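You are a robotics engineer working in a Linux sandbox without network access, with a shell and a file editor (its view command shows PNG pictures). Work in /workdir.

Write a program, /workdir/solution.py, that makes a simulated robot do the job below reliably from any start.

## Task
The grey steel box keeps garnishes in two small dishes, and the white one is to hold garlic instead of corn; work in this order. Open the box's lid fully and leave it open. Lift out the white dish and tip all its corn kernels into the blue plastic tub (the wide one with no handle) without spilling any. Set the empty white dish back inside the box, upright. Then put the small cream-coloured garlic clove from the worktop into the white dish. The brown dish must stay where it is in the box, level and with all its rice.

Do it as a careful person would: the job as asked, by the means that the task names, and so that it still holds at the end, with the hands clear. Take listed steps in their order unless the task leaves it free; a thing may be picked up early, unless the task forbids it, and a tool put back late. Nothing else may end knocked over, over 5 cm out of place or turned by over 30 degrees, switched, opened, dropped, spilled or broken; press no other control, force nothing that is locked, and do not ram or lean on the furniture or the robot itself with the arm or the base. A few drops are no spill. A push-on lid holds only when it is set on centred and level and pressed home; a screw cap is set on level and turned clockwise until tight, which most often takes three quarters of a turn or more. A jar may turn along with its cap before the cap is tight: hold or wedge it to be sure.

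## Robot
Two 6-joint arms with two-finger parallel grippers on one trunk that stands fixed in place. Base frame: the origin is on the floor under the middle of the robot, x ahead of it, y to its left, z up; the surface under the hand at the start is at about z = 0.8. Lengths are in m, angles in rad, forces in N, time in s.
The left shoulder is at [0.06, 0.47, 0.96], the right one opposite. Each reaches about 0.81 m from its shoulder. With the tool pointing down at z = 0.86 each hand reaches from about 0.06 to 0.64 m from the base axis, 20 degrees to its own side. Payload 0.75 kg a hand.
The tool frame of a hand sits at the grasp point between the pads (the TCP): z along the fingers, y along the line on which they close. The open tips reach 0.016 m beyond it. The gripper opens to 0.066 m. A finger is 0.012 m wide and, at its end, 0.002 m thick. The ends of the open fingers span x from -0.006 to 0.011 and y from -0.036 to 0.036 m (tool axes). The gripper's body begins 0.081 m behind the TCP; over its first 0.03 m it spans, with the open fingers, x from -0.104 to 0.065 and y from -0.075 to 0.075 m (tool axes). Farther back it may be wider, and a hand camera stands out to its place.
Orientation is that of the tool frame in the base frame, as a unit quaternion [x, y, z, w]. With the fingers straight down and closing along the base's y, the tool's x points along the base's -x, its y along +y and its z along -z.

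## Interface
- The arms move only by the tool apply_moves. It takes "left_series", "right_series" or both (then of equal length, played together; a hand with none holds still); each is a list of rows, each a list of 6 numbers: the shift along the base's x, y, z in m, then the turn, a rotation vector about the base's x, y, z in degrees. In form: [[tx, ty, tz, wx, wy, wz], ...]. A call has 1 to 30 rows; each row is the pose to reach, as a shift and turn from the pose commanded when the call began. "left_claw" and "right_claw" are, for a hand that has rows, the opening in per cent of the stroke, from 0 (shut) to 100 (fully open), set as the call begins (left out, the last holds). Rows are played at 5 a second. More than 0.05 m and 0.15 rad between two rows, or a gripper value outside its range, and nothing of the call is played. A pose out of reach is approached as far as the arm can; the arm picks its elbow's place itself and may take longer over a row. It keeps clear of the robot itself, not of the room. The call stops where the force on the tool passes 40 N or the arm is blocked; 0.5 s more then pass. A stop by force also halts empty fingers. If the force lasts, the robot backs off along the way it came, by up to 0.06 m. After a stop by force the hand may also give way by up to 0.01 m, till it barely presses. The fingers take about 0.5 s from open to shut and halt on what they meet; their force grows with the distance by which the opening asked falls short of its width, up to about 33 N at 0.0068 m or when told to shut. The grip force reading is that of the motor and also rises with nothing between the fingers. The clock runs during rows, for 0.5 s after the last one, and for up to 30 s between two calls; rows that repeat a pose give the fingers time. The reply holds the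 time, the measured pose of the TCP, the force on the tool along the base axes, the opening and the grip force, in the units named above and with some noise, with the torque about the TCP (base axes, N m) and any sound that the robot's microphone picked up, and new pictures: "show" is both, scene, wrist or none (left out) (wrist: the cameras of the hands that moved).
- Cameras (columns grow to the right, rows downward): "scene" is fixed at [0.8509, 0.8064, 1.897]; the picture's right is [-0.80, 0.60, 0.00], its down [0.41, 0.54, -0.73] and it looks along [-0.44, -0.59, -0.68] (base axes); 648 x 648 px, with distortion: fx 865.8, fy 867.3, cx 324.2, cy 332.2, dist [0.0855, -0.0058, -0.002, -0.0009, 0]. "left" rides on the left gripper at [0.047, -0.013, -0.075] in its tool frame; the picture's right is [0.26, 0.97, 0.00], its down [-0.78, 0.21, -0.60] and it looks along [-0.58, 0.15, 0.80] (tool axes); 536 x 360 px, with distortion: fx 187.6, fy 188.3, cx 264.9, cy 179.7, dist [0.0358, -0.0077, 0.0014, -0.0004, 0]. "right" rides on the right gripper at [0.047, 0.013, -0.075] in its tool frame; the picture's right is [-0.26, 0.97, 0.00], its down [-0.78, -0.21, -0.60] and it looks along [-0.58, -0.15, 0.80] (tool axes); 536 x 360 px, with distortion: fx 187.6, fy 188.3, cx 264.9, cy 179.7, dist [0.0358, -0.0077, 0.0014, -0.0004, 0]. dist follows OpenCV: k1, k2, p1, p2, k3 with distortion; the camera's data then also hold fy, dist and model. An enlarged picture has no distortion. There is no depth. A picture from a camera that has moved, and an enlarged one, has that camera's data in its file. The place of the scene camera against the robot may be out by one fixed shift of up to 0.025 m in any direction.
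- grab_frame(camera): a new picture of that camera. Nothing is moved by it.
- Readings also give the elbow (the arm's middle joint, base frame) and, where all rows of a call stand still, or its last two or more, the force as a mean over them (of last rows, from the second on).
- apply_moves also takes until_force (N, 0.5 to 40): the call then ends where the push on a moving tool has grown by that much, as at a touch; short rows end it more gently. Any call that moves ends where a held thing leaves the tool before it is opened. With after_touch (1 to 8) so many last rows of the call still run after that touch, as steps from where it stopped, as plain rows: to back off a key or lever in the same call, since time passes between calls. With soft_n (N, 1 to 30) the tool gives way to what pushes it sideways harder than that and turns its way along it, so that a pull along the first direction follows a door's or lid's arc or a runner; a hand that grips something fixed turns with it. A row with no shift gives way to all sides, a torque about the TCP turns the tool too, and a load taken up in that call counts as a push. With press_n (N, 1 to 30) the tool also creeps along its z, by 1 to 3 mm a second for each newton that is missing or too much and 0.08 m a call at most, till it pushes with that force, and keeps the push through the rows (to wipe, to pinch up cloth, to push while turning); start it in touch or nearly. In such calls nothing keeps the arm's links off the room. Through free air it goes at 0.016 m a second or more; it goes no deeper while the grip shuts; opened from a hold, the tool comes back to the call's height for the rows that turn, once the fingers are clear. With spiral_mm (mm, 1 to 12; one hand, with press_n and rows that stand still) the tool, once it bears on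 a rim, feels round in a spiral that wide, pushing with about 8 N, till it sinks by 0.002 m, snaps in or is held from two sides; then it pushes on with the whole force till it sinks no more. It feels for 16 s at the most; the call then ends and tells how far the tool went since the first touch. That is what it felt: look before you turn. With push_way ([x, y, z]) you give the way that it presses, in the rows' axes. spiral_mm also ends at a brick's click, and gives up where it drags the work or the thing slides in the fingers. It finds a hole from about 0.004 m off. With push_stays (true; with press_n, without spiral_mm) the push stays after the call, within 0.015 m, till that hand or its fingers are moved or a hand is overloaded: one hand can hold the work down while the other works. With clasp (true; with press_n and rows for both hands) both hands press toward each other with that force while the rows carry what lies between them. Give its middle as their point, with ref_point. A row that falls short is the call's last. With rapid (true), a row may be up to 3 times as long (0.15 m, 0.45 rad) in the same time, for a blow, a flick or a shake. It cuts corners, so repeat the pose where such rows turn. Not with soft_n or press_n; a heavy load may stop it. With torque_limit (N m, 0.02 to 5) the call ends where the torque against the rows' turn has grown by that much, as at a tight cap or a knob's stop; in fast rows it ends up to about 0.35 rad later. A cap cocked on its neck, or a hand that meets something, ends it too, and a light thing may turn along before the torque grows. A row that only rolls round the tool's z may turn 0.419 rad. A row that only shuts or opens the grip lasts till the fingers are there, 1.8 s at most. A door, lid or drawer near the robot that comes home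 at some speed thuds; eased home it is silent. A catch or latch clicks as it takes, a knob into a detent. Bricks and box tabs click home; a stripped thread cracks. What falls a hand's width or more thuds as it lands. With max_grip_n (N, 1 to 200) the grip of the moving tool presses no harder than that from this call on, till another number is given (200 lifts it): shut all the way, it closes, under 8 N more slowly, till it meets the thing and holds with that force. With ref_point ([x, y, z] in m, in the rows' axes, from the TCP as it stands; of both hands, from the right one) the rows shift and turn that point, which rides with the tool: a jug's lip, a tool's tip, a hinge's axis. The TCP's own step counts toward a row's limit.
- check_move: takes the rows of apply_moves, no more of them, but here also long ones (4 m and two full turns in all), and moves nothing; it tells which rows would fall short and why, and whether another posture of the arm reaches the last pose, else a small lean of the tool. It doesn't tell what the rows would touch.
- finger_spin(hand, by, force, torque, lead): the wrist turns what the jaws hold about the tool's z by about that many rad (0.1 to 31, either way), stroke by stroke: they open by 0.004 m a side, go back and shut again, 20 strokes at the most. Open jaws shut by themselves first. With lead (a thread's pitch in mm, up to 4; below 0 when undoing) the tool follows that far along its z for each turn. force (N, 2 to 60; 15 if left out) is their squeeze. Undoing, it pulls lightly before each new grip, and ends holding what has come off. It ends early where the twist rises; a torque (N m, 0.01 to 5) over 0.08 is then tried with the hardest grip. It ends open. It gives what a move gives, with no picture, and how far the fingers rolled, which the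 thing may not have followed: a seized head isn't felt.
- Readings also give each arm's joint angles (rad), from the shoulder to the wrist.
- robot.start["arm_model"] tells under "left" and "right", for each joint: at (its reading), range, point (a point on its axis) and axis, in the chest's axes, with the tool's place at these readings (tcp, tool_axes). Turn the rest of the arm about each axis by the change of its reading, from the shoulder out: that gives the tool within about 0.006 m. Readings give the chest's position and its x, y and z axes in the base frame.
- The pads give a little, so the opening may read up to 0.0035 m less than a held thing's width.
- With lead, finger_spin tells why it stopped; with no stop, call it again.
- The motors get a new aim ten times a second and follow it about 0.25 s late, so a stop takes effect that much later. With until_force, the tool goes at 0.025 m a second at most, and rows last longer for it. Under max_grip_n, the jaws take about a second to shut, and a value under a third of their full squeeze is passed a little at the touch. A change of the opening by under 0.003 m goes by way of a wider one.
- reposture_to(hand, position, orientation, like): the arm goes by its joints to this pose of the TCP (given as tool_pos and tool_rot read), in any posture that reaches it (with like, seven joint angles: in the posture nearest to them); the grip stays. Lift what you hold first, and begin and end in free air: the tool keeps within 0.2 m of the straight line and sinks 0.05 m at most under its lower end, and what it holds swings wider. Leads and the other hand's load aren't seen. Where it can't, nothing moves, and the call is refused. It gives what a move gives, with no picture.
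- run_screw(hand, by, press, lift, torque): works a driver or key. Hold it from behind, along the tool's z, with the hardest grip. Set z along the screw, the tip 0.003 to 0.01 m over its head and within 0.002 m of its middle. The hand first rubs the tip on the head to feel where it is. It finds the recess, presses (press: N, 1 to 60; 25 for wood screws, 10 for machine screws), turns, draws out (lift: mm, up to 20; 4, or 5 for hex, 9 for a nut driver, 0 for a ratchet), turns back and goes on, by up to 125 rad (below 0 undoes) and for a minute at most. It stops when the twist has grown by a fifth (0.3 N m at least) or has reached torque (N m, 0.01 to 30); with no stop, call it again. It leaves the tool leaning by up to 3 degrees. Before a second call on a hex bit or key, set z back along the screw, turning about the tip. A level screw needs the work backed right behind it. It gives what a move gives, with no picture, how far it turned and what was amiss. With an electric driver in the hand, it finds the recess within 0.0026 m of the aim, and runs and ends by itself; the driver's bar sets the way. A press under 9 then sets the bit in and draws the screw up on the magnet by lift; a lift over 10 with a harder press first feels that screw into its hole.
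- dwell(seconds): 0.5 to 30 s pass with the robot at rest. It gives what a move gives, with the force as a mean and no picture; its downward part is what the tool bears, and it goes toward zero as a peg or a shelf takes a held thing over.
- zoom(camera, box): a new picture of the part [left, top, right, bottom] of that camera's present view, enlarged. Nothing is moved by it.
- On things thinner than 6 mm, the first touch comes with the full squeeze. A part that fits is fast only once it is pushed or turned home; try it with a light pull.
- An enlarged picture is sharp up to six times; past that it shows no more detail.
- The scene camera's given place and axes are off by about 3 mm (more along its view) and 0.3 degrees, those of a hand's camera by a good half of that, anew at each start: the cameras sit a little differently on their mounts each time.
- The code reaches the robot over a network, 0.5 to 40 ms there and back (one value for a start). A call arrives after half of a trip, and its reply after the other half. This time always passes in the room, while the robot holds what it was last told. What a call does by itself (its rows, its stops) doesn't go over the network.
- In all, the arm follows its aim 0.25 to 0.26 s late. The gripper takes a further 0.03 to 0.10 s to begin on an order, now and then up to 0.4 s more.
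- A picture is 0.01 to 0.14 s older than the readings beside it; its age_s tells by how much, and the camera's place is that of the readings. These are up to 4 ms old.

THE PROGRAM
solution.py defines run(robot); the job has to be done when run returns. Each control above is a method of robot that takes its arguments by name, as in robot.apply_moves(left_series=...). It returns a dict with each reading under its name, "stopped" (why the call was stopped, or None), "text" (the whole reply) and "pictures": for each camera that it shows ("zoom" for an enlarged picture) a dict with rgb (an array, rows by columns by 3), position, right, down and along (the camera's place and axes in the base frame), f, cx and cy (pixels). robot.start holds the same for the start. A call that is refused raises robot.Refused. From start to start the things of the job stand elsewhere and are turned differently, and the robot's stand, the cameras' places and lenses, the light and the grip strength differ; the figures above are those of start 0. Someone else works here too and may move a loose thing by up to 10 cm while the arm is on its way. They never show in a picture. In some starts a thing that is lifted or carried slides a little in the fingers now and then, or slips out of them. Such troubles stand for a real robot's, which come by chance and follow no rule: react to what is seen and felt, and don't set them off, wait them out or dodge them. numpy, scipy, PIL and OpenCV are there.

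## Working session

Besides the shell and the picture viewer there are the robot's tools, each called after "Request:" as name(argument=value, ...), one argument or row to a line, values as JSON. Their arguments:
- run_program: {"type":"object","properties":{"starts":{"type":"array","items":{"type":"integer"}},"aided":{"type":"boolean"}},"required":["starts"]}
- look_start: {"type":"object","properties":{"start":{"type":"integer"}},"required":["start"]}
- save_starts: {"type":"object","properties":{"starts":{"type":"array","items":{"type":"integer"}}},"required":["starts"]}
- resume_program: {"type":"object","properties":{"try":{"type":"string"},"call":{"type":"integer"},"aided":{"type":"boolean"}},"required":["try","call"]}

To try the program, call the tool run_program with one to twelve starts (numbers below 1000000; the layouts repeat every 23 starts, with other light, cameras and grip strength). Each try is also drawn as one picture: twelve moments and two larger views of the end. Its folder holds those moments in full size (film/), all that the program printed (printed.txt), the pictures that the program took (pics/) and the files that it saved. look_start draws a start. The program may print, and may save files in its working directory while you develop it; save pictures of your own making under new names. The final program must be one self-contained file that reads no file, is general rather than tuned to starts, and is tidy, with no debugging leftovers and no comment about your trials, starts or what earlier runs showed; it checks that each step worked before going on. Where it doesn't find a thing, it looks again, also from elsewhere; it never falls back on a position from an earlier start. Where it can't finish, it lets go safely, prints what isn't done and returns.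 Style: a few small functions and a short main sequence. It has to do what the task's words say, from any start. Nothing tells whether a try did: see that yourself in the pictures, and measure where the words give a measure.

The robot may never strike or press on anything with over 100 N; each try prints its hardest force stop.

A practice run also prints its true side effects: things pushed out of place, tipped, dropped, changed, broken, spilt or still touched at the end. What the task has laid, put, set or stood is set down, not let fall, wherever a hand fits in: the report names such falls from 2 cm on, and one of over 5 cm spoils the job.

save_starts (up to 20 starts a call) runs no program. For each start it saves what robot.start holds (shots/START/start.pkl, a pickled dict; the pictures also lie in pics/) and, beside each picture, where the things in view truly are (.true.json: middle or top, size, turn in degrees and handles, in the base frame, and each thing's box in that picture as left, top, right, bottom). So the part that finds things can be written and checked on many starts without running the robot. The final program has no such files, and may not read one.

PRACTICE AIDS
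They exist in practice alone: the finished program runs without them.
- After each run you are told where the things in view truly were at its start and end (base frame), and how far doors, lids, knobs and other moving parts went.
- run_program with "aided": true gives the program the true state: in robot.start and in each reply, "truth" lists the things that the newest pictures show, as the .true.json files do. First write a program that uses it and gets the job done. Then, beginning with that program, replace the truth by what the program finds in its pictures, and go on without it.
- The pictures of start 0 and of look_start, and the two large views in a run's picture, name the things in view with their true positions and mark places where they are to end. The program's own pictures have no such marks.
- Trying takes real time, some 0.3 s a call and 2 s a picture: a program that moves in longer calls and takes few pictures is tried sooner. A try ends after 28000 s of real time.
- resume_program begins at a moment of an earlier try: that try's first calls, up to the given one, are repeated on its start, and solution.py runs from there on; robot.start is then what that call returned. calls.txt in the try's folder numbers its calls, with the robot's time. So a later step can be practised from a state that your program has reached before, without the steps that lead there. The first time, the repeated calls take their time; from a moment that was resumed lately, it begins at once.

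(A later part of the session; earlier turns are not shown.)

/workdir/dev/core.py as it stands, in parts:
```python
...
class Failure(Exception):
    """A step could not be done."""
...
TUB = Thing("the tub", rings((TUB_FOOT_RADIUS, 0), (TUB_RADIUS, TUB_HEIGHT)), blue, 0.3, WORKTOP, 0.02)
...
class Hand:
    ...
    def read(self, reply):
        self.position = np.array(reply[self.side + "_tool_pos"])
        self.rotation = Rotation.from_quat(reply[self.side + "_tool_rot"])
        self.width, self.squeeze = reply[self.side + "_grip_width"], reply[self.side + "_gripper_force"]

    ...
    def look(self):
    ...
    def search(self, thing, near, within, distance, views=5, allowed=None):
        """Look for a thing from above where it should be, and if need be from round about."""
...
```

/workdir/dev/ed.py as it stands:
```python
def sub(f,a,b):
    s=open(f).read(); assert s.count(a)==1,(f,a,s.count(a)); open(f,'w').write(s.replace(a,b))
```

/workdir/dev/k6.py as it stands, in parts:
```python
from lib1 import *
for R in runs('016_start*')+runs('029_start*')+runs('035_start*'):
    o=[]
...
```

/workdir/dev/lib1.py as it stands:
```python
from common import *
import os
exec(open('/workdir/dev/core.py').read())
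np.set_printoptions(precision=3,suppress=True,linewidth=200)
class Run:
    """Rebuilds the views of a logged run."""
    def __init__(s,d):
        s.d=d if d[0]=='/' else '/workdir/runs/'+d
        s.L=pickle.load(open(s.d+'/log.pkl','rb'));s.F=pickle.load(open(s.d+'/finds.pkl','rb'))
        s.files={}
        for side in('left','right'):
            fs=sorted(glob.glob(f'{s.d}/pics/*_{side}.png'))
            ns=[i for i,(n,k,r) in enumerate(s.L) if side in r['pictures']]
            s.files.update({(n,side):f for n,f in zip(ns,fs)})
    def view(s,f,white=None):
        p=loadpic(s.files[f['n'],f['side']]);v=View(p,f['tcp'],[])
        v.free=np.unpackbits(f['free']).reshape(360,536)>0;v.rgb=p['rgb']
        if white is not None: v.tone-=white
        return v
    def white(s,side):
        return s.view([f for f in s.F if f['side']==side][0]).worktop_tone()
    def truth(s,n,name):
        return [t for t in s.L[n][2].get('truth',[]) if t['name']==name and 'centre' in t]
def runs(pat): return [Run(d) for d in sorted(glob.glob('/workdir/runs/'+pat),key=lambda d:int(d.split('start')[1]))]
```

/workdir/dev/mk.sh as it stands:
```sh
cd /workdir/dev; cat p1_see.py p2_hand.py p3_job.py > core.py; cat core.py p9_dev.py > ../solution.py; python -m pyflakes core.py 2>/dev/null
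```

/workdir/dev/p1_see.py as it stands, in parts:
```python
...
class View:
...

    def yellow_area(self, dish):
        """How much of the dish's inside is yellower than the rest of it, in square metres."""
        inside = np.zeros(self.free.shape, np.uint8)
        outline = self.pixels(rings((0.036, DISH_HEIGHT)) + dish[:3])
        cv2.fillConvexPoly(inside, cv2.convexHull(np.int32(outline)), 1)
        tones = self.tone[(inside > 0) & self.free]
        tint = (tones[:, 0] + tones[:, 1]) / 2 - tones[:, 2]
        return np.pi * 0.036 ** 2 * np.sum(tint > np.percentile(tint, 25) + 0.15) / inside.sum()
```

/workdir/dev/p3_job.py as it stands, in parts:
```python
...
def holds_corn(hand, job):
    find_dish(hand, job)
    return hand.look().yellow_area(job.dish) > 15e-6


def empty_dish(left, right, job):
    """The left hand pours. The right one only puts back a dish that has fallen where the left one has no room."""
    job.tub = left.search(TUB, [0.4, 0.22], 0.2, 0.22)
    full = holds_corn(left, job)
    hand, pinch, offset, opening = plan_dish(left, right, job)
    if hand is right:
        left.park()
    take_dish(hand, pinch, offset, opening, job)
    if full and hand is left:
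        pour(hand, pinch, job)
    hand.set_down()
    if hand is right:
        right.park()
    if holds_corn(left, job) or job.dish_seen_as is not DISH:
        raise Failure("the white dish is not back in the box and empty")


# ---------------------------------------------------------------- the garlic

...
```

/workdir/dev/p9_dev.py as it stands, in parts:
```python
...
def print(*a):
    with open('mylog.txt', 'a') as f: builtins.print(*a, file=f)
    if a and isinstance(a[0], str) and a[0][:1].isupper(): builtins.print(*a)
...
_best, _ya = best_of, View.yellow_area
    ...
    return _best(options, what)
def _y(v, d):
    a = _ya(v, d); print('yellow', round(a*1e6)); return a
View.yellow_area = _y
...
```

View /tmp/a.png

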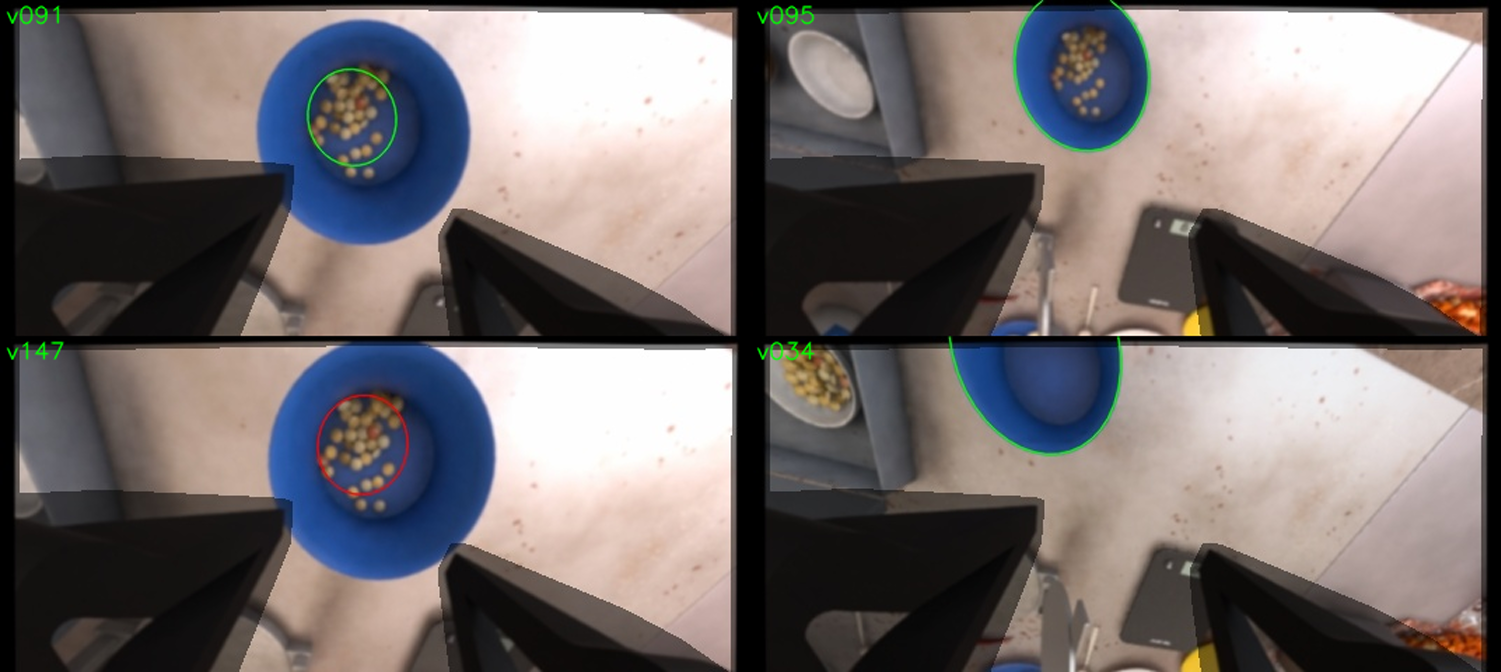

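```bash
cd /workdir/dev; python - <<'E'
from ed import sub
sub('p1_see.py','''    def yellow_area(self, dish):
        """How much of the dish's inside is yellower than the rest of it, in square metres."""''','''    def yellow_area(self, vessel, margin):
        """How much of a vessel's inside is yellower than the rest of it by the margin, in square metres."""''')
sub('p1_see.py','+ dish[:3])\n        cv2.fillConvexPoly(inside','+ vessel[:3])\n        cv2.fillConvexPoly(inside')
sub('p1_see.py','np.percentile(tint, 25) + 0.15','np.percentile(tint, 25) + margin')
sub('p3_job.py','yellow_area(job.dish) > 15e-6','yellow_area(job.dish, 0.15) > 15e-6')
sub('p9_dev.py','''def _y(v, d):
    a = _ya(v, d);''','''def _y(v, d, m):
    a = _ya(v, d, m);''')
E
sh mk.sh; cat > t13.py <<'E'
from lib1 import *
import builtins
for R in runs('029_start*')+runs('035_start*')+runs('036_start*')+runs('037_start*')+runs('01[7-9]_start*')+runs('02[0-6]_start*'):
    o=[]
    for f in R.F:
        if f['thing']=='the tub' and f['r'] is not None and f['within']==.2:
            v=R.view(f,f['white'])
            o.append([round(v.yellow_area(f['r'],m)*1e6) for m in (.4,.7,1.)])
    builtins.print(R.d[14:].replace('start',''),*o,end='; ')
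E
python t13.py 2>&1 | tail -5 | sed 's/, /,/g'
```

```text
029_112 [0,0,0] [0,0,0]; 029_113 [0,0,0] [0,0,0] [0,0,0] [0,0,0]; 029_114 [0,0,0]; 029_115 [0,0,0]; 029_116 [0,0,0]; 029_117 [0,0,0]; 029_118 [0,0,0]; 029_119 [0,0,0]; 029_120 [0,0,0]; 029_121 [0,0,0]; 029_122 [0,0,0]; 029_123 [0,0,0]; 035_124 [0,0,0] [0,0,0] [0,0,0]; 035_125 [0,0,0]; 035_126 [0,0,0]; 035_127 [0,0,0] [2206,1492,197]; 035_128 [0,0,0]; 035_129 [0,0,0]; 035_130 [0,0,0]; 035_131 [0,0,0] [0,0,0] [0,0,0] [0,0,0] [1312,893,269]; 035_132 [0,0,0] [0,0,0]; 035_136 [0,0,0]; 035_137 [0,0,0]; 035_145 [0,0,0]; 036_124 [0,0,0] [1156,817,344]; 036_125 [0,0,0]; 036_127 [0,0,0]; 036_133 [0,0,0]; 036_134 [0,0,0]; 036_135 [0,0,0]; 036_138 [0,0,0]; 036_139 [0,0,0]; 036_140 [0,0,0]; 036_141 [0,0,0]; 036_142 [0,0,0] [0,0,0]; 036_145 [0,0,0]; 037_134 [0,0,0]; 037_143 [0,0,0]; 037_144 [0,0,0]; 037_146 [0,0,0] [0,0,0]; 037_147 [0,0,0]; 037_148 [0,0,0]; 037_149 [0,0,0]; 037_150 [0,0,0]; 037_151 [0,0,0]; 037_152 [0,0,0]; 037_153 [0,0,0]; 037_154 [0,0,0]; 017_100 [957,60,0]; 019_103 [1057,42,0]; 018_103 [1258,830,236] [1234,814,235] [1257,827,219]; 025_103 [1280,851,243] [1242,810,194] [1258,852,260] [1266,862,266]; 026_103 [1302,857,228]; 024_103 [1275,837,240] [1194,787,186] [1238,802,206] [1275,827,167]; 022_103 [0,0,0]; 023_103 [1282,850,225] [1255,818,207] [1275,856,223]; 020_103; 021_103 [1285,840,229]; 
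```

```bash
cd /workdir/dev; python - <<'E'
from ed import sub
sub('p3_job.py','''def empty_dish(left, right, job):''','''def corn_in_tub(hand, job):
    job.tub = hand.search(TUB, job.tub, 0.12, 0.15)
    return hand.look().yellow_area(job.tub, 0.4) > 300e-6


def empty_dish(left, right, job):''')
sub('p3_job.py','''        raise Failure("the white dish is not back in the box and empty")
''','''        raise Failure("the white dish is not back in the box and empty")
    if not corn_in_tub(left, job):
        print("Not done: the corn has left the dish, but it is not in the tub")
''')
E
sh mk.sh; awk 'length>120{print FILENAME": "FNR": "length}' core.py; python - <<'E'
import re,ast
s=open('/workdir/dev/core.py').read();t=ast.parse(s)
names=set()
for n in ast.walk(t):
    if isinstance(n,(ast.FunctionDef,ast.ClassDef)): names.add(n.name)
for n in t.body:
    if isinstance(n,ast.Assign):
        for x in ast.walk(n.targets[0]):
            if isinstance(x,ast.Name): names.add(x.id)
    if isinstance(n,(ast.Import,ast.ImportFrom)):
        for a in n.names: names.add(a.asname or a.name)
print([n for n in names if len(re.findall(r'\b'+n+r'\b',s))<2], len(s.split('\n')))
E
python -m pyflakes core.py 2>&1 | head; sed -n '/^def take_garlic/,$p' core.py
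```

```text
['run'] 799
python3.13: No module named pyflakes
def take_garlic(hand, garlic, pick):
    """Feel for the worktop with the garlic between the open fingers, see that it lies right, and lift it."""
    thing = GARLIC
    for _ in range(4):
        garlic = hand.home_in(thing, garlic, pick, GARLIC_OPENING)
        hand.glide(raised(shifted(pick, garlic[:3]), -0.01), way=up(-1))
        thing = GARLIC._replace(foot=np.clip(hand.fingertips(), WORKTOP - 0.006, WORKTOP + 0.006))
        garlic = hand.look().find(thing, garlic, 0.018)
        if garlic is None:
            raise Failure("the garlic is no longer where it was")
        astray = hand.rotation.inv().apply(garlic[:3] + up(GARLIC_MIDDLE) - hand.position) - PADS
        if np.all(np.abs(astray) < (0.004, 0.007, 0.0033)):
            break
        hand.move(raised(hand.pose, LIFT))
    else:
        raise Failure("the fingers did not get round the garlic")
    hand.grip(0, force=7)
    if not 0.008 < hand.width < 0.026:
        raise Failure("the garlic was missed")
    hand.hold(GARLIC.shape + garlic[:3], np.r_[hand.position, pick[3:]])
    hand.move(raised(hand.pose, LIFT), step=0.015)


def garlic_in_dish(hand, job):
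    job.dish = hand.search(DISH, job.dish, 0.036, 0.15)
    return hand.look().find(GARLIC._replace(foot=job.dish[2] + DISH_BOTTOM), job.dish, 0.024) is not None


def add_garlic(left, right, job):
    def in_the_open(spot):
        return all(norm(spot[:2] - place[:2]) > radius
                   for place, radius in ((job.tub, 0.055), (job.dish, 0.04), (job.brown_dish, 0.045)))

    if garlic_in_dish(left, job):
        return
    garlic = left.search(GARLIC, [0.34, 0.05], (0.13, 0.33), 0.25, allowed=in_the_open)
    garlic = left.search(GARLIC, garlic, 0.03, 0.15, views=1, allowed=in_the_open)
    hand, pick, drop = plan_garlic((left, right), garlic, job)
    if hand is right:
        left.park()
        garlic = right.search(GARLIC, garlic, 0.03, 0.15, allowed=in_the_open)
    take_garlic(hand, garlic, pick)
    job.dish = hand.home_in(DISH, job.dish, drop, distances=(0.085, 0.042))
    for _ in range(2):
        if hand.glide(shifted(drop, job.dish[:3])) < 0.01:
            break
    hand.release()
    if not garlic_in_dish(hand, job):
        raise Failure("the garlic is not in the white dish")


# ---------------------------------------------------------------- the job

def withdraw(*hands):
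    for hand in hands:
        with suppress(Failure):
            if hand.load is not None:
                hand.set_down()
        with suppress(Failure):
            if hand.squeeze > 3 and THINNEST_GRIP < hand.width < 0.05:
                hand.grip(max(hand.width + 0.012, 0.02))
            hand.load = None
            hand.park()


def run(robot):
    hands = Hand(robot, "left"), Hand(robot, "right")
    job = SimpleNamespace(pinch_room=0.011)
    steps = [(open_lid, "open the lid"), (empty_dish, "empty the white dish into the tub"),
             (add_garlic, "put the garlic into the white dish")]
    withdraw(*hands)
    for number, (step, _) in enumerate(steps):
        for _ in range(TRIES):
            try:
                step(*hands, job)
                break
            except Failure as failure:
                print(f"Trouble: {failure}")
                withdraw(*hands)
        else:
            print("Not done:", "; ".join(name for _, name in steps[number:]))
            return
    withdraw(*hands)
```

```bash
cd /workdir/dev; python - <<'E'
from ed import sub
sub('p1_see.py','''        tones = self.tone[(inside > 0) & self.free]
''','''        tones = self.tone[(inside > 0) & self.free]
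        if not tones.size:
            raise Failure("the fingers hide what is to be checked")
''')
E
sh mk.sh; cp core.py core_038.py; cp core.py ../solution.py; grep -n "open(\|truth\|pickle" ../solution.py; python -c "import ast;ast.parse(open('/workdir/solution.py').read());print('ok')"
```

```text
644:    def in_the_open(spot):
747:    def in_the_open(spot):
ok
```

Request:
run_program(
  starts=[200,201,202,203,204,205,206,207,208,209,210,211],
)

```text
start 200: the program ran to its end; ended at 230 s after 157 calls; force stops 0; side effects: none; picture: runs/038_start200/film.png
truly, at the start (base frame, m): cash box lid middle [0.429, -0.12, 0.873], turned to -0.0 degrees (shut 0.0, open 100.0); plastic tub middle [0.434, 0.171, 0.845], turned -60.0 degrees; garlic clove middle [0.303, -0.099, 0.807], turned -74.0 degrees; cash box hook middle [0.331, -0.131, 0.834], turned to 80.0 degrees (shut 0.0, open 80.0); cash box middle [0.43, -0.12, 0.832], turned -90.0 degrees; press lever middle [0.65, -0.1, 0.997], turned to 115.0 degrees (shut -14.0, open 115.0); kitchen scale tare button middle [0.544, 0.365, 0.819], slid to -0.0 (shut 0.0, open 0.002)
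truly, at the end (base frame, m): cash box lid middle [0.541, -0.121, 0.953], turned to 100.0 degrees (shut 0.0, open 100.0); dip dish middle [0.427, -0.065, 0.819], turned -90.0 degrees; plastic tub middle [0.434, 0.171, 0.845], turned -60.0 degrees; cash box top [0.428, -0.123, 0.804], turned -89.0 degrees; garlic clove middle [0.428, -0.057, 0.818], turned -147.0 degrees; dip dish middle [0.429, -0.183, 0.819], turned -89.0 degrees; cash box hook middle [0.329, -0.135, 0.834], turned to 80.0 degrees (shut 0.0, open 80.0); plastic cup middle [0.57, -0.45, 0.854], turned -90.0 degrees; cash box middle [0.428, -0.123, 0.832], turned -89.0 degrees; press plate middle [0.647, 0.215, 0.933], turned to 105.0 degrees (shut 0.0, open 105.0); enamel mug middle [0.57, -0.59, 0.84], turned -70.0 degrees
truly, parts that move: cash box lid turns from 0 (shut) to 100 (open) degrees: -0 at the start, -0 to 100 on the way, 100 at the end; cash box hook turns from 0 (shut) to 80 (open) degrees: 80 at the start, 80 to 80 on the way, 80 at the end; press lever turns from -14 (shut) to 115 (open) degrees: 115 at the start, 115 to 115 on the way, 115 at the end; kitchen scale tare button slides from 0 (shut) to 2 (open) mm: -0 at the start, -0 to -0 on the way, -0 at the end; press plate turns from 0 (shut) to 105 (open) degrees: 105 at the start, 105 to 105 on the way, 105 at the end

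start 201: the program ran to its end; ended at 209 s after 150 calls; force stops 0; side effects: none; picture: runs/038_start201/film.png
truly, at the start (base frame, m): cash box lid middle [0.429, -0.07, 0.873], turned to -0.0 degrees (shut 0.0, open 100.0); plastic tub middle [0.331, 0.301, 0.845], turned -51.0 degrees; garlic clove middle [0.328, 0.102, 0.807], turned 99.0 degrees; cash box hook middle [0.331, -0.081, 0.834], turned to 80.0 degrees (shut 0.0, open 80.0); cash box middle [0.43, -0.07, 0.832], turned -90.0 degrees; press lever middle [0.65, -0.05, 0.997], turned to 115.0 degrees (shut -14.0, open 115.0)
truly, at the end (base frame, m): cash box lid middle [0.541, -0.072, 0.953], turned to 100.0 degrees (shut 0.0, open 100.0); dip dish middle [0.429, -0.02, 0.819], turned -85.0 degrees; plastic tub middle [0.331, 0.301, 0.845], turned -51.0 degrees; cash box top [0.428, -0.073, 0.804], turned -90.0 degrees; garlic clove middle [0.427, -0.023, 0.819], turned 95.0 degrees; dip dish middle [0.429, -0.133, 0.819], turned -90.0 degrees; plastic cup middle [0.57, -0.4, 0.854], turned -90.0 degrees; kitchen scale tare button middle [0.544, 0.415, 0.819], slid to -0.0 (shut 0.0, open 0.002); press plate middle [0.647, 0.265, 0.933], turned to 105.0 degrees (shut 0.0, open 105.0); cash box hook middle [0.329, -0.084, 0.834], turned to 80.0 degrees (shut 0.0, open 80.0); enamel mug middle [0.57, -0.54, 0.84], turned -70.0 degrees; cash box middle [0.428, -0.073, 0.832], turned -90.0 degrees; kitchen scale middle [0.63, 0.47, 0.809], turned -90.0 degrees
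truly, parts that move: cash box lid turns from 0 (shut) to 100 (open) degrees: -0 at the start, -0 to 100 on the way, 100 at the end; cash box hook turns from 0 (shut) to 80 (open) degrees: 80 at the start, 80 to 80 on the way, 80 at the end; press lever turns from -14 (shut) to 115 (open) degrees: 115 at the start, 115 to 115 on the way, 115 at the end; kitchen scale tare button slides from 0 (shut) to 2 (open) mm: -0 at the start, -0 to -0 on the way, -0 at the end; press plate turns from 0 (shut) to 105 (open) degrees: 105 at the start, 105 to 105 on the way, 105 at the end

start 202: the program ran to its end; ended at 239 s after 180 calls; force stops 0; side effects: none; picture: runs/038_start202/film.png
truly, at the start (base frame, m): cash box lid middle [0.429, -0.07, 0.873], turned to -0.0 degrees (shut 0.0, open 100.0); plastic tub middle [0.339, 0.264, 0.845], turned 45.0 degrees; garlic clove middle [0.275, 0.055, 0.807], turned -106.0 degrees; cash box hook middle [0.331, -0.081, 0.834], turned to 80.0 degrees (shut 0.0, open 80.0); cash box middle [0.43, -0.07, 0.832], turned -90.0 degrees; press plate middle [0.647, 0.265, 0.933], turned to 105.0 degrees (shut 0.0, open 105.0); press lever middle [0.65, -0.05, 0.997], turned to 115.0 degrees (shut -14.0, open 115.0)
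truly, at the end (base frame, m): cash box lid middle [0.543, -0.071, 0.953], turned to 100.0 degrees (shut 0.0, open 100.0); dip dish middle [0.426, -0.018, 0.819], turned -92.0 degrees; plastic tub middle [0.339, 0.264, 0.845], turned 45.0 degrees; cash box top [0.43, -0.071, 0.804], turned -90.0 degrees; garlic clove middle [0.43, -0.012, 0.818], turned -110.0 degrees; dip dish middle [0.43, -0.131, 0.819], turned -90.0 degrees; plastic cup middle [0.57, -0.4, 0.854], turned -90.0 degrees; kitchen scale tare button middle [0.544, 0.415, 0.819], slid to -0.0 (shut 0.0, open 0.002); cash box hook middle [0.331, -0.082, 0.834], turned to 80.0 degrees (shut 0.0, open 80.0); press plate middle [0.647, 0.265, 0.933], turned to 105.0 degrees (shut 0.0, open 105.0); enamel mug middle [0.57, -0.54, 0.84], turned -70.0 degrees; cash box middle [0.43, -0.071, 0.832], turned -90.0 degrees; kitchen scale middle [0.63, 0.47, 0.809], turned -90.0 degrees
truly, parts that move: cash box lid turns from 0 (shut) to 100 (open) degrees: -0 at the start, -0 to 100 on the way, 100 at the end; cash box hook turns from 0 (shut) to 80 (open) degrees: 80 at the start, 80 to 80 on the way, 80 at the end; press plate turns from 0 (shut) to 105 (open) degrees: 105 at the start, 105 to 105 on the way, 105 at the end; press lever turns from -14 (shut) to 115 (open) degrees: 115 at the start, 115 to 115 on the way, 115 at the end; kitchen scale tare button slides from 0 (shut) to 2 (open) mm: -0 at the start, -0 to -0 on the way, -0 at the end

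start 203: the program ran to its end; ended at 221 s after 154 calls; force stops 0; side effects: none; picture: runs/038_start203/film.png
truly, at the start (base frame, m): cash box lid middle [0.429, -0.07, 0.873], turned to -0.0 degrees (shut 0.0, open 100.0); plastic tub middle [0.321, 0.278, 0.845], turned 100.0 degrees; garlic clove middle [0.267, 0.057, 0.807], turned -158.0 degrees; cash box hook middle [0.331, -0.081, 0.834], turned to 80.0 degrees (shut 0.0, open 80.0); cash box middle [0.43, -0.07, 0.832], turned -90.0 degrees; press lever middle [0.65, -0.05, 0.997], turned to 115.0 degrees (shut -14.0, open 115.0)
truly, at the end (base frame, m): cash box lid middle [0.545, -0.07, 0.953], turned to 100.0 degrees (shut 0.0, open 100.0); dip dish middle [0.432, -0.011, 0.819], turned -80.0 degrees; plastic tub middle [0.321, 0.278, 0.845], turned 100.0 degrees; cash box top [0.432, -0.07, 0.804], turned -90.0 degrees; garlic clove middle [0.432, -0.006, 0.819], turned -144.0 degrees; dip dish middle [0.432, -0.13, 0.819], turned -90.0 degrees; plastic cup middle [0.57, -0.4, 0.854], turned -90.0 degrees; cash box hook middle [0.333, -0.081, 0.834], turned to 80.0 degrees (shut 0.0, open 80.0); press plate middle [0.647, 0.265, 0.933], turned to 105.0 degrees (shut 0.0, open 105.0); enamel mug middle [0.57, -0.54, 0.84], turned -70.0 degrees; cash box middle [0.432, -0.07, 0.832], turned -90.0 degrees; kitchen scale middle [0.63, 0.47, 0.809], turned -90.0 degrees
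truly, parts that move: cash box lid turns from 0 (shut) to 100 (open) degrees: -0 at the start, -0 to 100 on the way, 100 at the end; cash box hook turns from 0 (shut) to 80 (open) degrees: 80 at the start, 80 to 80 on the way, 80 at the end; press lever turns from -14 (shut) to 115 (open) degrees: 115 at the start, 115 to 115 on the way, 115 at the end; press plate turns from 0 (shut) to 105 (open) degrees: 105 at the start, 105 to 105 on the way, 105 at the end; kitchen scale tare button slides from 0 (shut) to 2 (open) mm: -0 at the start, -0 to -0 on the way, -0 at the end

start 204: the program ran to its end; ended at 202 s after 148 calls; force stops 0; side effects: none; picture: runs/038_start204/film.png
truly, at the start (base frame, m): cash box lid middle [0.429, -0.02, 0.873], turned to -0.0 degrees (shut 0.0, open 100.0); plastic tub middle [0.458, 0.303, 0.845], turned -170.0 degrees; garlic clove middle [0.271, 0.045, 0.807], turned 113.0 degrees; cash box hook middle [0.331, -0.031, 0.834], turned to 80.0 degrees (shut 0.0, open 80.0); cash box middle [0.43, -0.02, 0.832], turned -90.0 degrees; press lever middle [0.65, 0.0, 0.997], turned to 115.0 degrees (shut -14.0, open 115.0); press plate middle [0.647, 0.315, 0.933], turned to 105.0 degrees (shut 0.0, open 105.0)
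truly, at the end (base frame, m): cash box lid middle [0.548, -0.018, 0.953], turned to 100.0 degrees (shut 0.0, open 100.0); dip dish middle [0.429, 0.034, 0.819], turned -95.0 degrees; plastic tub middle [0.458, 0.303, 0.845], turned -170.0 degrees; cash box top [0.434, -0.017, 0.804], turned -90.0 degrees; garlic clove middle [0.435, 0.025, 0.818], turned 62.0 degrees; dip dish middle [0.434, -0.077, 0.819], turned -90.0 degrees; plastic cup middle [0.57, -0.35, 0.854], turned -90.0 degrees; press plate middle [0.647, 0.315, 0.933], turned to 105.0 degrees (shut 0.0, open 105.0); cash box hook middle [0.335, -0.027, 0.834], turned to 80.0 degrees (shut 0.0, open 80.0)
truly, parts that move: cash box lid turns from 0 (shut) to 100 (open) degrees: -0 at the start, -0 to 100 on the way, 100 at the end; cash box hook turns from 0 (shut) to 80 (open) degrees: 80 at the start, 80 to 80 on the way, 80 at the end; press lever turns from -14 (shut) to 115 (open) degrees: 115 at the start, 115 to 115 on the way, 115 at the end; press plate turns from 0 (shut) to 105 (open) degrees: 105 at the start, 105 to 105 on the way, 105 at the end

start 205: the program ran to its end; ended at 380 s after 282 calls; force stops 0; side effects: none; picture: runs/038_start205/film.png
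truly, at the start (base frame, m): cash box lid middle [0.479, -0.12, 0.873], turned to -0.0 degrees (shut 0.0, open 100.0); plastic tub middle [0.423, 0.224, 0.845], turned -40.0 degrees; garlic clove middle [0.319, 0.033, 0.807], turned 32.0 degrees; cash box hook middle [0.381, -0.131, 0.834], turned to 80.0 degrees (shut 0.0, open 80.0); cash box middle [0.48, -0.12, 0.832], turned -90.0 degrees
truly, at the end (base frame, m): cash box lid middle [0.595, -0.121, 0.953], turned to 100.0 degrees (shut 0.0, open 100.0); dip dish middle [0.486, -0.066, 0.819], turned -162.0 degrees; plastic tub middle [0.423, 0.224, 0.845], turned -40.0 degrees; cash box top [0.482, -0.122, 0.804], turned -90.0 degrees; garlic clove middle [0.481, -0.076, 0.818], turned 55.0 degrees; dip dish middle [0.482, -0.182, 0.819], turned -90.0 degrees; cash box hook middle [0.383, -0.133, 0.834], turned to 80.0 degrees (shut 0.0, open 80.0); plastic cup middle [0.62, -0.45, 0.854], turned -90.0 degrees; cash box middle [0.482, -0.122, 0.832], turned -90.0 degrees
truly, parts that move: cash box lid turns from 0 (shut) to 100 (open) degrees: -0 at the start, -0 to 100 on the way, 100 at the end; cash box hook turns from 0 (shut) to 80 (open) degrees: 80 at the start, 80 to 80 on the way, 80 at the end; press lever turns from -14 (shut) to 115 (open) degrees: 115 at the start, 115 to 115 on the way, 115 at the end; press plate turns from 0 (shut) to 105 (open) degrees: 105 at the start, 105 to 105 on the way, 105 at the end; kitchen scale tare button slides from 0 (shut) to 2 (open) mm: -0 at the start, -0 to -0 on the way, -0 at the end
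Trouble: what the left hand held slipped out
Trouble: the white dish is not back in the box and empty
Trouble: the garlic is no longer where it was

start 206: the program ran to its end; ended at 250 s after 186 calls; force stops 0; side effects: none; picture: runs/038_start206/film.png
truly, at the start (base frame, m): cash box lid middle [0.429, -0.07, 0.873], turned to -0.0 degrees (shut 0.0, open 100.0); plastic tub middle [0.372, 0.29, 0.845], turned -180.0 degrees; garlic clove middle [0.257, 0.211, 0.807], turned -158.0 degrees; cash box hook middle [0.331, -0.081, 0.834], turned to 80.0 degrees (shut 0.0, open 80.0); cash box middle [0.43, -0.07, 0.832], turned -90.0 degrees; press lever middle [0.65, -0.05, 0.997], turned to 115.0 degrees (shut -14.0, open 115.0)
truly, at the end (base frame, m): cash box lid middle [0.546, -0.068, 0.953], turned to 100.0 degrees (shut 0.0, open 100.0); dip dish middle [0.433, -0.013, 0.819], turned -180.0 degrees; plastic tub middle [0.372, 0.29, 0.845], turned -180.0 degrees; cash box top [0.432, -0.069, 0.804], turned -90.0 degrees; garlic clove middle [0.431, -0.013, 0.818], turned 79.0 degrees; dip dish middle [0.433, -0.129, 0.819], turned -89.0 degrees; plastic cup middle [0.57, -0.4, 0.854], turned -90.0 degrees; press plate middle [0.647, 0.265, 0.933], turned to 105.0 degrees (shut 0.0, open 105.0); cash box hook middle [0.333, -0.08, 0.834], turned to 80.0 degrees (shut 0.0, open 80.0); enamel mug middle [0.57, -0.54, 0.84], turned -70.0 degrees; cash box middle [0.432, -0.069, 0.832], turned -90.0 degrees
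truly, parts that move: cash box lid turns from 0 (shut) to 100 (open) degrees: -0 at the start, -0 to 100 on the way, 100 at the end; cash box hook turns from 0 (shut) to 80 (open) degrees: 80 at the start, 80 to 80 on the way, 80 at the end; press lever turns from -14 (shut) to 115 (open) degrees: 115 at the start, 115 to 115 on the way, 115 at the end; press plate turns from 0 (shut) to 105 (open) degrees: 105 at the start, 105 to 105 on the way, 105 at the end; kitchen scale tare button slides from 0 (shut) to 2 (open) mm: -0 at the start, -0 to -0 on the way, -0 at the end
Trouble: what the left hand held slipped out

start 207: the program ran to its end; ended at 243 s after 162 calls; force stops 0; side effects: none; picture: runs/038_start207/film.png
truly, at the start (base frame, m): cash box lid middle [0.429, -0.12, 0.873], turned to -0.0 degrees (shut 0.0, open 100.0); plastic tub middle [0.366, 0.185, 0.845], turned -7.0 degrees; garlic clove middle [0.289, -0.1, 0.807], turned -147.0 degrees; cash box hook middle [0.331, -0.131, 0.834], turned to 80.0 degrees (shut 0.0, open 80.0); cash box middle [0.43, -0.12, 0.832], turned -90.0 degrees; press lever middle [0.65, -0.1, 0.997], turned to 115.0 degrees (shut -14.0, open 115.0); press plate middle [0.647, 0.215, 0.933], turned to 105.0 degrees (shut 0.0, open 105.0)
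truly, at the end (base frame, m): cash box lid middle [0.548, -0.119, 0.953], turned to 100.0 degrees (shut 0.0, open 100.0); dip dish middle [0.433, -0.058, 0.819], turned -78.0 degrees; plastic tub middle [0.366, 0.185, 0.845], turned -7.0 degrees; cash box top [0.434, -0.119, 0.804], turned -90.0 degrees; garlic clove middle [0.435, -0.054, 0.818], turned 126.0 degrees; dip dish middle [0.434, -0.179, 0.819], turned -90.0 degrees; plastic cup middle [0.57, -0.45, 0.854], turned -90.0 degrees; cash box hook middle [0.335, -0.13, 0.834], turned to 80.0 degrees (shut 0.0, open 80.0); cash box middle [0.434, -0.119, 0.832], turned -90.0 degrees; press plate middle [0.647, 0.215, 0.933], turned to 105.0 degrees (shut 0.0, open 105.0); enamel mug middle [0.57, -0.59, 0.84], turned -70.0 degrees
truly, parts that move: cash box lid turns from 0 (shut) to 100 (open) degrees: -0 at the start, -0 to 100 on the way, 100 at the end; cash box hook turns from 0 (shut) to 80 (open) degrees: 80 at the start, 80 to 80 on the way, 80 at the end; press lever turns from -14 (shut) to 115 (open) degrees: 115 at the start, 115 to 115 on the way, 115 at the end; press plate turns from 0 (shut) to 105 (open) degrees: 105 at the start, 105 to 105 on the way, 105 at the end; kitchen scale tare button slides from 0 (shut) to 2 (open) mm: -0 at the start, -0 to -0 on the way, -0 at the end

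start 208: the program ran to its end; ended at 231 s after 160 calls; force stops 0; side effects: none; picture: runs/038_start208/film.png
truly, at the start (base frame, m): cash box lid middle [0.429, -0.12, 0.873], turned to -0.0 degrees (shut 0.0, open 100.0); plastic tub middle [0.337, 0.235, 0.845], turned -77.0 degrees; garlic clove middle [0.278, -0.071, 0.807], turned 143.0 degrees; cash box hook middle [0.331, -0.131, 0.834], turned to 80.0 degrees (shut 0.0, open 80.0); cash box middle [0.43, -0.12, 0.832], turned -90.0 degrees; press lever middle [0.65, -0.1, 0.997], turned to 115.0 degrees (shut -14.0, open 115.0); press plate middle [0.647, 0.215, 0.933], turned to 105.0 degrees (shut 0.0, open 105.0)
truly, at the end (base frame, m): cash box lid middle [0.551, -0.12, 0.953], turned to 100.0 degrees (shut 0.0, open 100.0); dip dish middle [0.44, -0.058, 0.819], turned -77.0 degrees; plastic tub middle [0.337, 0.235, 0.845], turned -77.0 degrees; cash box top [0.438, -0.121, 0.804], turned -89.0 degrees; garlic clove middle [0.44, -0.052, 0.819], turned 56.0 degrees; dip dish middle [0.438, -0.181, 0.819], turned -89.0 degrees; cash box hook middle [0.339, -0.133, 0.834], turned to 80.0 degrees (shut 0.0, open 80.0); plastic cup middle [0.57, -0.45, 0.854], turned -90.0 degrees; kitchen scale tare button middle [0.544, 0.365, 0.819], slid to -0.0 (shut 0.0, open 0.002); cash box middle [0.438, -0.121, 0.832], turned -89.0 degrees; press plate middle [0.647, 0.215, 0.933], turned to 105.0 degrees (shut 0.0, open 105.0); enamel mug middle [0.57, -0.59, 0.84], turned -70.0 degrees; kitchen scale middle [0.63, 0.42, 0.809], turned -90.0 degrees
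truly, parts that move: cash box lid turns from 0 (shut) to 100 (open) degrees: -0 at the start, -0 to 100 on the way, 100 at the end; cash box hook turns from 0 (shut) to 80 (open) degrees: 80 at the start, 80 to 80 on the way, 80 at the end; press lever turns from -14 (shut) to 115 (open) degrees: 115 at the start, 115 to 115 on the way, 115 at the end; press plate turns from 0 (shut) to 105 (open) degrees: 105 at the start, 105 to 105 on the way, 105 at the end; kitchen scale tare button slides from 0 (shut) to 2 (open) mm: -0 at the start, -0 to -0 on the way, -0 at the end

start 209: the program ran to its end; ended at 234 s after 178 calls; force stops 0; side effects: none; picture: runs/038_start209/film.png
truly, at the start (base frame, m): cash box lid middle [0.479, -0.12, 0.873], turned to -0.0 degrees (shut 0.0, open 100.0); plastic tub middle [0.47, 0.133, 0.845], turned 62.0 degrees; garlic clove middle [0.302, 0.097, 0.807], turned -144.0 degrees; cash box hook middle [0.381, -0.131, 0.834], turned to 80.0 degrees (shut 0.0, open 80.0); cash box middle [0.48, -0.12, 0.832], turned -90.0 degrees; press lever middle [0.7, -0.1, 0.997], turned to 115.0 degrees (shut -14.0, open 115.0)
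truly, at the end (base frame, m): cash box lid middle [0.593, -0.125, 0.953], turned to 100.0 degrees (shut 0.0, open 100.0); dip dish middle [0.485, -0.066, 0.819], turned -91.0 degrees; plastic tub middle [0.47, 0.133, 0.845], turned 62.0 degrees; garlic clove middle [0.486, -0.065, 0.818], turned -146.0 degrees; dip dish middle [0.479, -0.183, 0.819], turned -91.0 degrees; cash box hook middle [0.38, -0.132, 0.834], turned to 80.0 degrees (shut 0.0, open 80.0); plastic cup middle [0.62, -0.45, 0.854], turned -90.0 degrees; kitchen scale tare button middle [0.594, 0.365, 0.819], slid to -0.0 (shut 0.0, open 0.002); cash box middle [0.48, -0.123, 0.832], turned -91.0 degrees
truly, parts that move: cash box lid turns from 0 (shut) to 100 (open) degrees: -0 at the start, -0 to 100 on the way, 100 at the end; cash box hook turns from 0 (shut) to 80 (open) degrees: 80 at the start, 80 to 80 on the way, 80 at the end; press lever turns from -14 (shut) to 115 (open) degrees: 115 at the start, 115 to 115 on the way, 115 at the end; kitchen scale tare button slides from 0 (shut) to 2 (open) mm: -0 at the start, -0 to -0 on the way, -0 at the end; press plate turns from 0 (shut) to 105 (open) degrees: 105 at the start, 105 to 105 on the way, 105 at the end

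start 210: the program ran to its end; ended at 264 s after 180 calls; force stops 0; side effects: none; picture: runs/038_start210/film.png
truly, at the start (base frame, m): cash box lid middle [0.429, -0.12, 0.873], turned to -0.0 degrees (shut 0.0, open 100.0); plastic tub middle [0.401, 0.122, 0.845], turned 169.0 degrees; garlic clove middle [0.301, -0.049, 0.807], turned 120.0 degrees; cash box hook middle [0.331, -0.131, 0.834], turned to 80.0 degrees (shut 0.0, open 80.0); cash box middle [0.43, -0.12, 0.832], turned -90.0 degrees; press lever middle [0.65, -0.1, 0.997], turned to 115.0 degrees (shut -14.0, open 115.0); press plate middle [0.647, 0.215, 0.933], turned to 105.0 degrees (shut 0.0, open 105.0)
truly, at the end (base frame, m): cash box lid middle [0.542, -0.124, 0.953], turned to 100.0 degrees (shut 0.0, open 100.0); dip dish middle [0.432, -0.06, 0.819], turned -79.0 degrees; plastic tub middle [0.401, 0.122, 0.845], turned 169.0 degrees; cash box top [0.429, -0.124, 0.804], turned -90.0 degrees; garlic clove middle [0.435, -0.054, 0.819], turned 112.0 degrees; dip dish middle [0.429, -0.184, 0.819], turned -90.0 degrees; cash box hook middle [0.33, -0.135, 0.834], turned to 80.0 degrees (shut 0.0, open 80.0); plastic cup middle [0.57, -0.45, 0.854], turned -90.0 degrees; cash box middle [0.429, -0.124, 0.832], turned -90.0 degrees; press plate middle [0.647, 0.215, 0.933], turned to 105.0 degrees (shut 0.0, open 105.0); enamel mug middle [0.57, -0.59, 0.84], turned -70.0 degrees; kitchen scale middle [0.63, 0.42, 0.809], turned -90.0 degrees
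truly, parts that move: cash box lid turns from 0 (shut) to 100 (open) degrees: -0 at the start, -0 to 100 on the way, 100 at the end; cash box hook turns from 0 (shut) to 80 (open) degrees: 80 at the start, 80 to 80 on the way, 80 at the end; press lever turns from -14 (shut) to 115 (open) degrees: 115 at the start, 115 to 115 on the way, 115 at the end; press plate turns from 0 (shut) to 105 (open) degrees: 105 at the start, 105 to 105 on the way, 105 at the end; kitchen scale tare button slides from 0 (shut) to 2 (open) mm: -0 at the start, -0 to -0 on the way, -0 at the end
Trouble: the garlic is no longer where it was

start 211: the program ran to its end; ended at 222 s after 156 calls; force stops 0; side effects: none; picture: runs/038_start211/film.png
truly, at the start (base frame, m): cash box lid middle [0.429, -0.07, 0.873], turned to -0.0 degrees (shut 0.0, open 100.0); plastic tub middle [0.394, 0.143, 0.845], turned 1.0 degrees; garlic clove middle [0.266, 0.031, 0.807], turned -11.0 degrees; cash box hook middle [0.331, -0.081, 0.834], turned to 80.0 degrees (shut 0.0, open 80.0); cash box middle [0.43, -0.07, 0.832], turned -90.0 degrees; press lever middle [0.65, -0.05, 0.997], turned to 115.0 degrees (shut -14.0, open 115.0)
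truly, at the end (base frame, m): cash box lid middle [0.546, -0.068, 0.953], turned to 100.0 degrees (shut 0.0, open 100.0); dip dish middle [0.428, -0.008, 0.819], turned -85.0 degrees; plastic tub middle [0.394, 0.143, 0.845], turned 1.0 degrees; garlic clove middle [0.43, -0.01, 0.818], turned 17.0 degrees; plastic cup middle [0.57, -0.4, 0.854], turned -90.0 degrees; kitchen scale tare button middle [0.544, 0.415, 0.819], slid to -0.0 (shut 0.0, open 0.002); cash box hook middle [0.334, -0.079, 0.834], turned to 80.0 degrees (shut 0.0, open 80.0); press plate middle [0.647, 0.265, 0.933], turned to 105.0 degrees (shut 0.0, open 105.0); enamel mug middle [0.57, -0.54, 0.84], turned -70.0 degrees; cash box middle [0.433, -0.068, 0.832], turned -90.0 degrees; kitchen scale middle [0.63, 0.47, 0.809], turned -90.0 degrees
truly, parts that move: cash box lid turns from 0 (shut) to 100 (open) degrees: -0 at the start, -0 to 100 on the way, 100 at the end; cash box hook turns from 0 (shut) to 80 (open) degrees: 80 at the start, 80 to 80 on the way, 80 at the end; press lever turns from -14 (shut) to 115 (open) degrees: 115 at the start, 115 to 115 on the way, 115 at the end; kitchen scale tare button slides from 0 (shut) to 2 (open) mm: -0 at the start, -0 to -0 on the way, -0 at the end; press plate turns from 0 (shut) to 105 (open) degrees: 105 at the start, 105 to 105 on the way, 105 at the end
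```

```bash
cd /workdir; cmp solution.py dev/core.py && echo same; wc -l solution.py; ls runs | tail -15; ls runs/038_start205 runs/038_start205/pics | head -120; cat runs/038_start205/printed.txt; cat runs/038_start206/printed.txt; cat runs/038_start210/printed.txt
```

```text
same
800 solution.py
037_start152
037_start153
037_start154
038_start200
038_start201
038_start202
038_start203
038_start204
038_start205
038_start206
038_start207
038_start208
038_start209
038_start210
038_start211
runs/038_start205:
calls.txt
film
film.png
pics
printed.txt
solution.py

runs/038_start205/pics:
000_left.json
000_left.png
000_right.json
000_right.png
000_scene.json
000_scene.png
005_left.json
005_left.png
008_left.json
008_left.png
012_right.json
012_right.png
014_right.json
014_right.png
040_left.json
040_left.png
043_left.json
043_left.png
045_left.json
045_left.png
048_left.json
048_left.png
049_left.json
049_left.png
051_left.json
051_left.png
060_left.json
060_left.png
067_left.json
067_left.png
086_left.json
086_left.png
088_left.json
088_left.png
089_left.json
089_left.png
094_right.json
094_right.png
103_right.json
103_right.png
111_right.json
111_right.png
141_left.json
141_left.png
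142_left.json
142_left.png
147_left.json
147_left.png
149_left.json
149_left.png
150_left.json
150_left.png
153_left.json
153_left.png
160_left.json
160_left.png
166_left.json
166_left.png
178_left.json
178_left.png
202_left.json
202_left.png
203_left.json
203_left.png
205_left.json
205_left.png
206_left.json
206_left.png
208_left.json
208_left.png
209_left.json
209_left.png
212_left.json
212_left.png
214_left.json
214_left.png
219_right.json
219_right.png
221_right.json
221_right.png
230_right.json
230_right.png
234_left.json
234_left.png
235_left.json
235_left.png
238_left.json
238_left.png
240_left.json
240_left.png
245_right.json
245_right.png
247_right.json
247_right.png
254_right.json
254_right.png
261_right.json
261_right.png
267_right.json
267_right.png
270_right.json
270_right.png
277_right.json
277_right.png
285_right.json
285_right.png
292_right.json
292_right.png
296_right.json
296_right.png
305_right.json
Trouble: what the left hand held slipped out
Trouble: the white dish is not back in the box and empty
Trouble: the garlic is no longer where it was
Trouble: what the left hand held slipped out
Trouble: the garlic is no longer where it was
```

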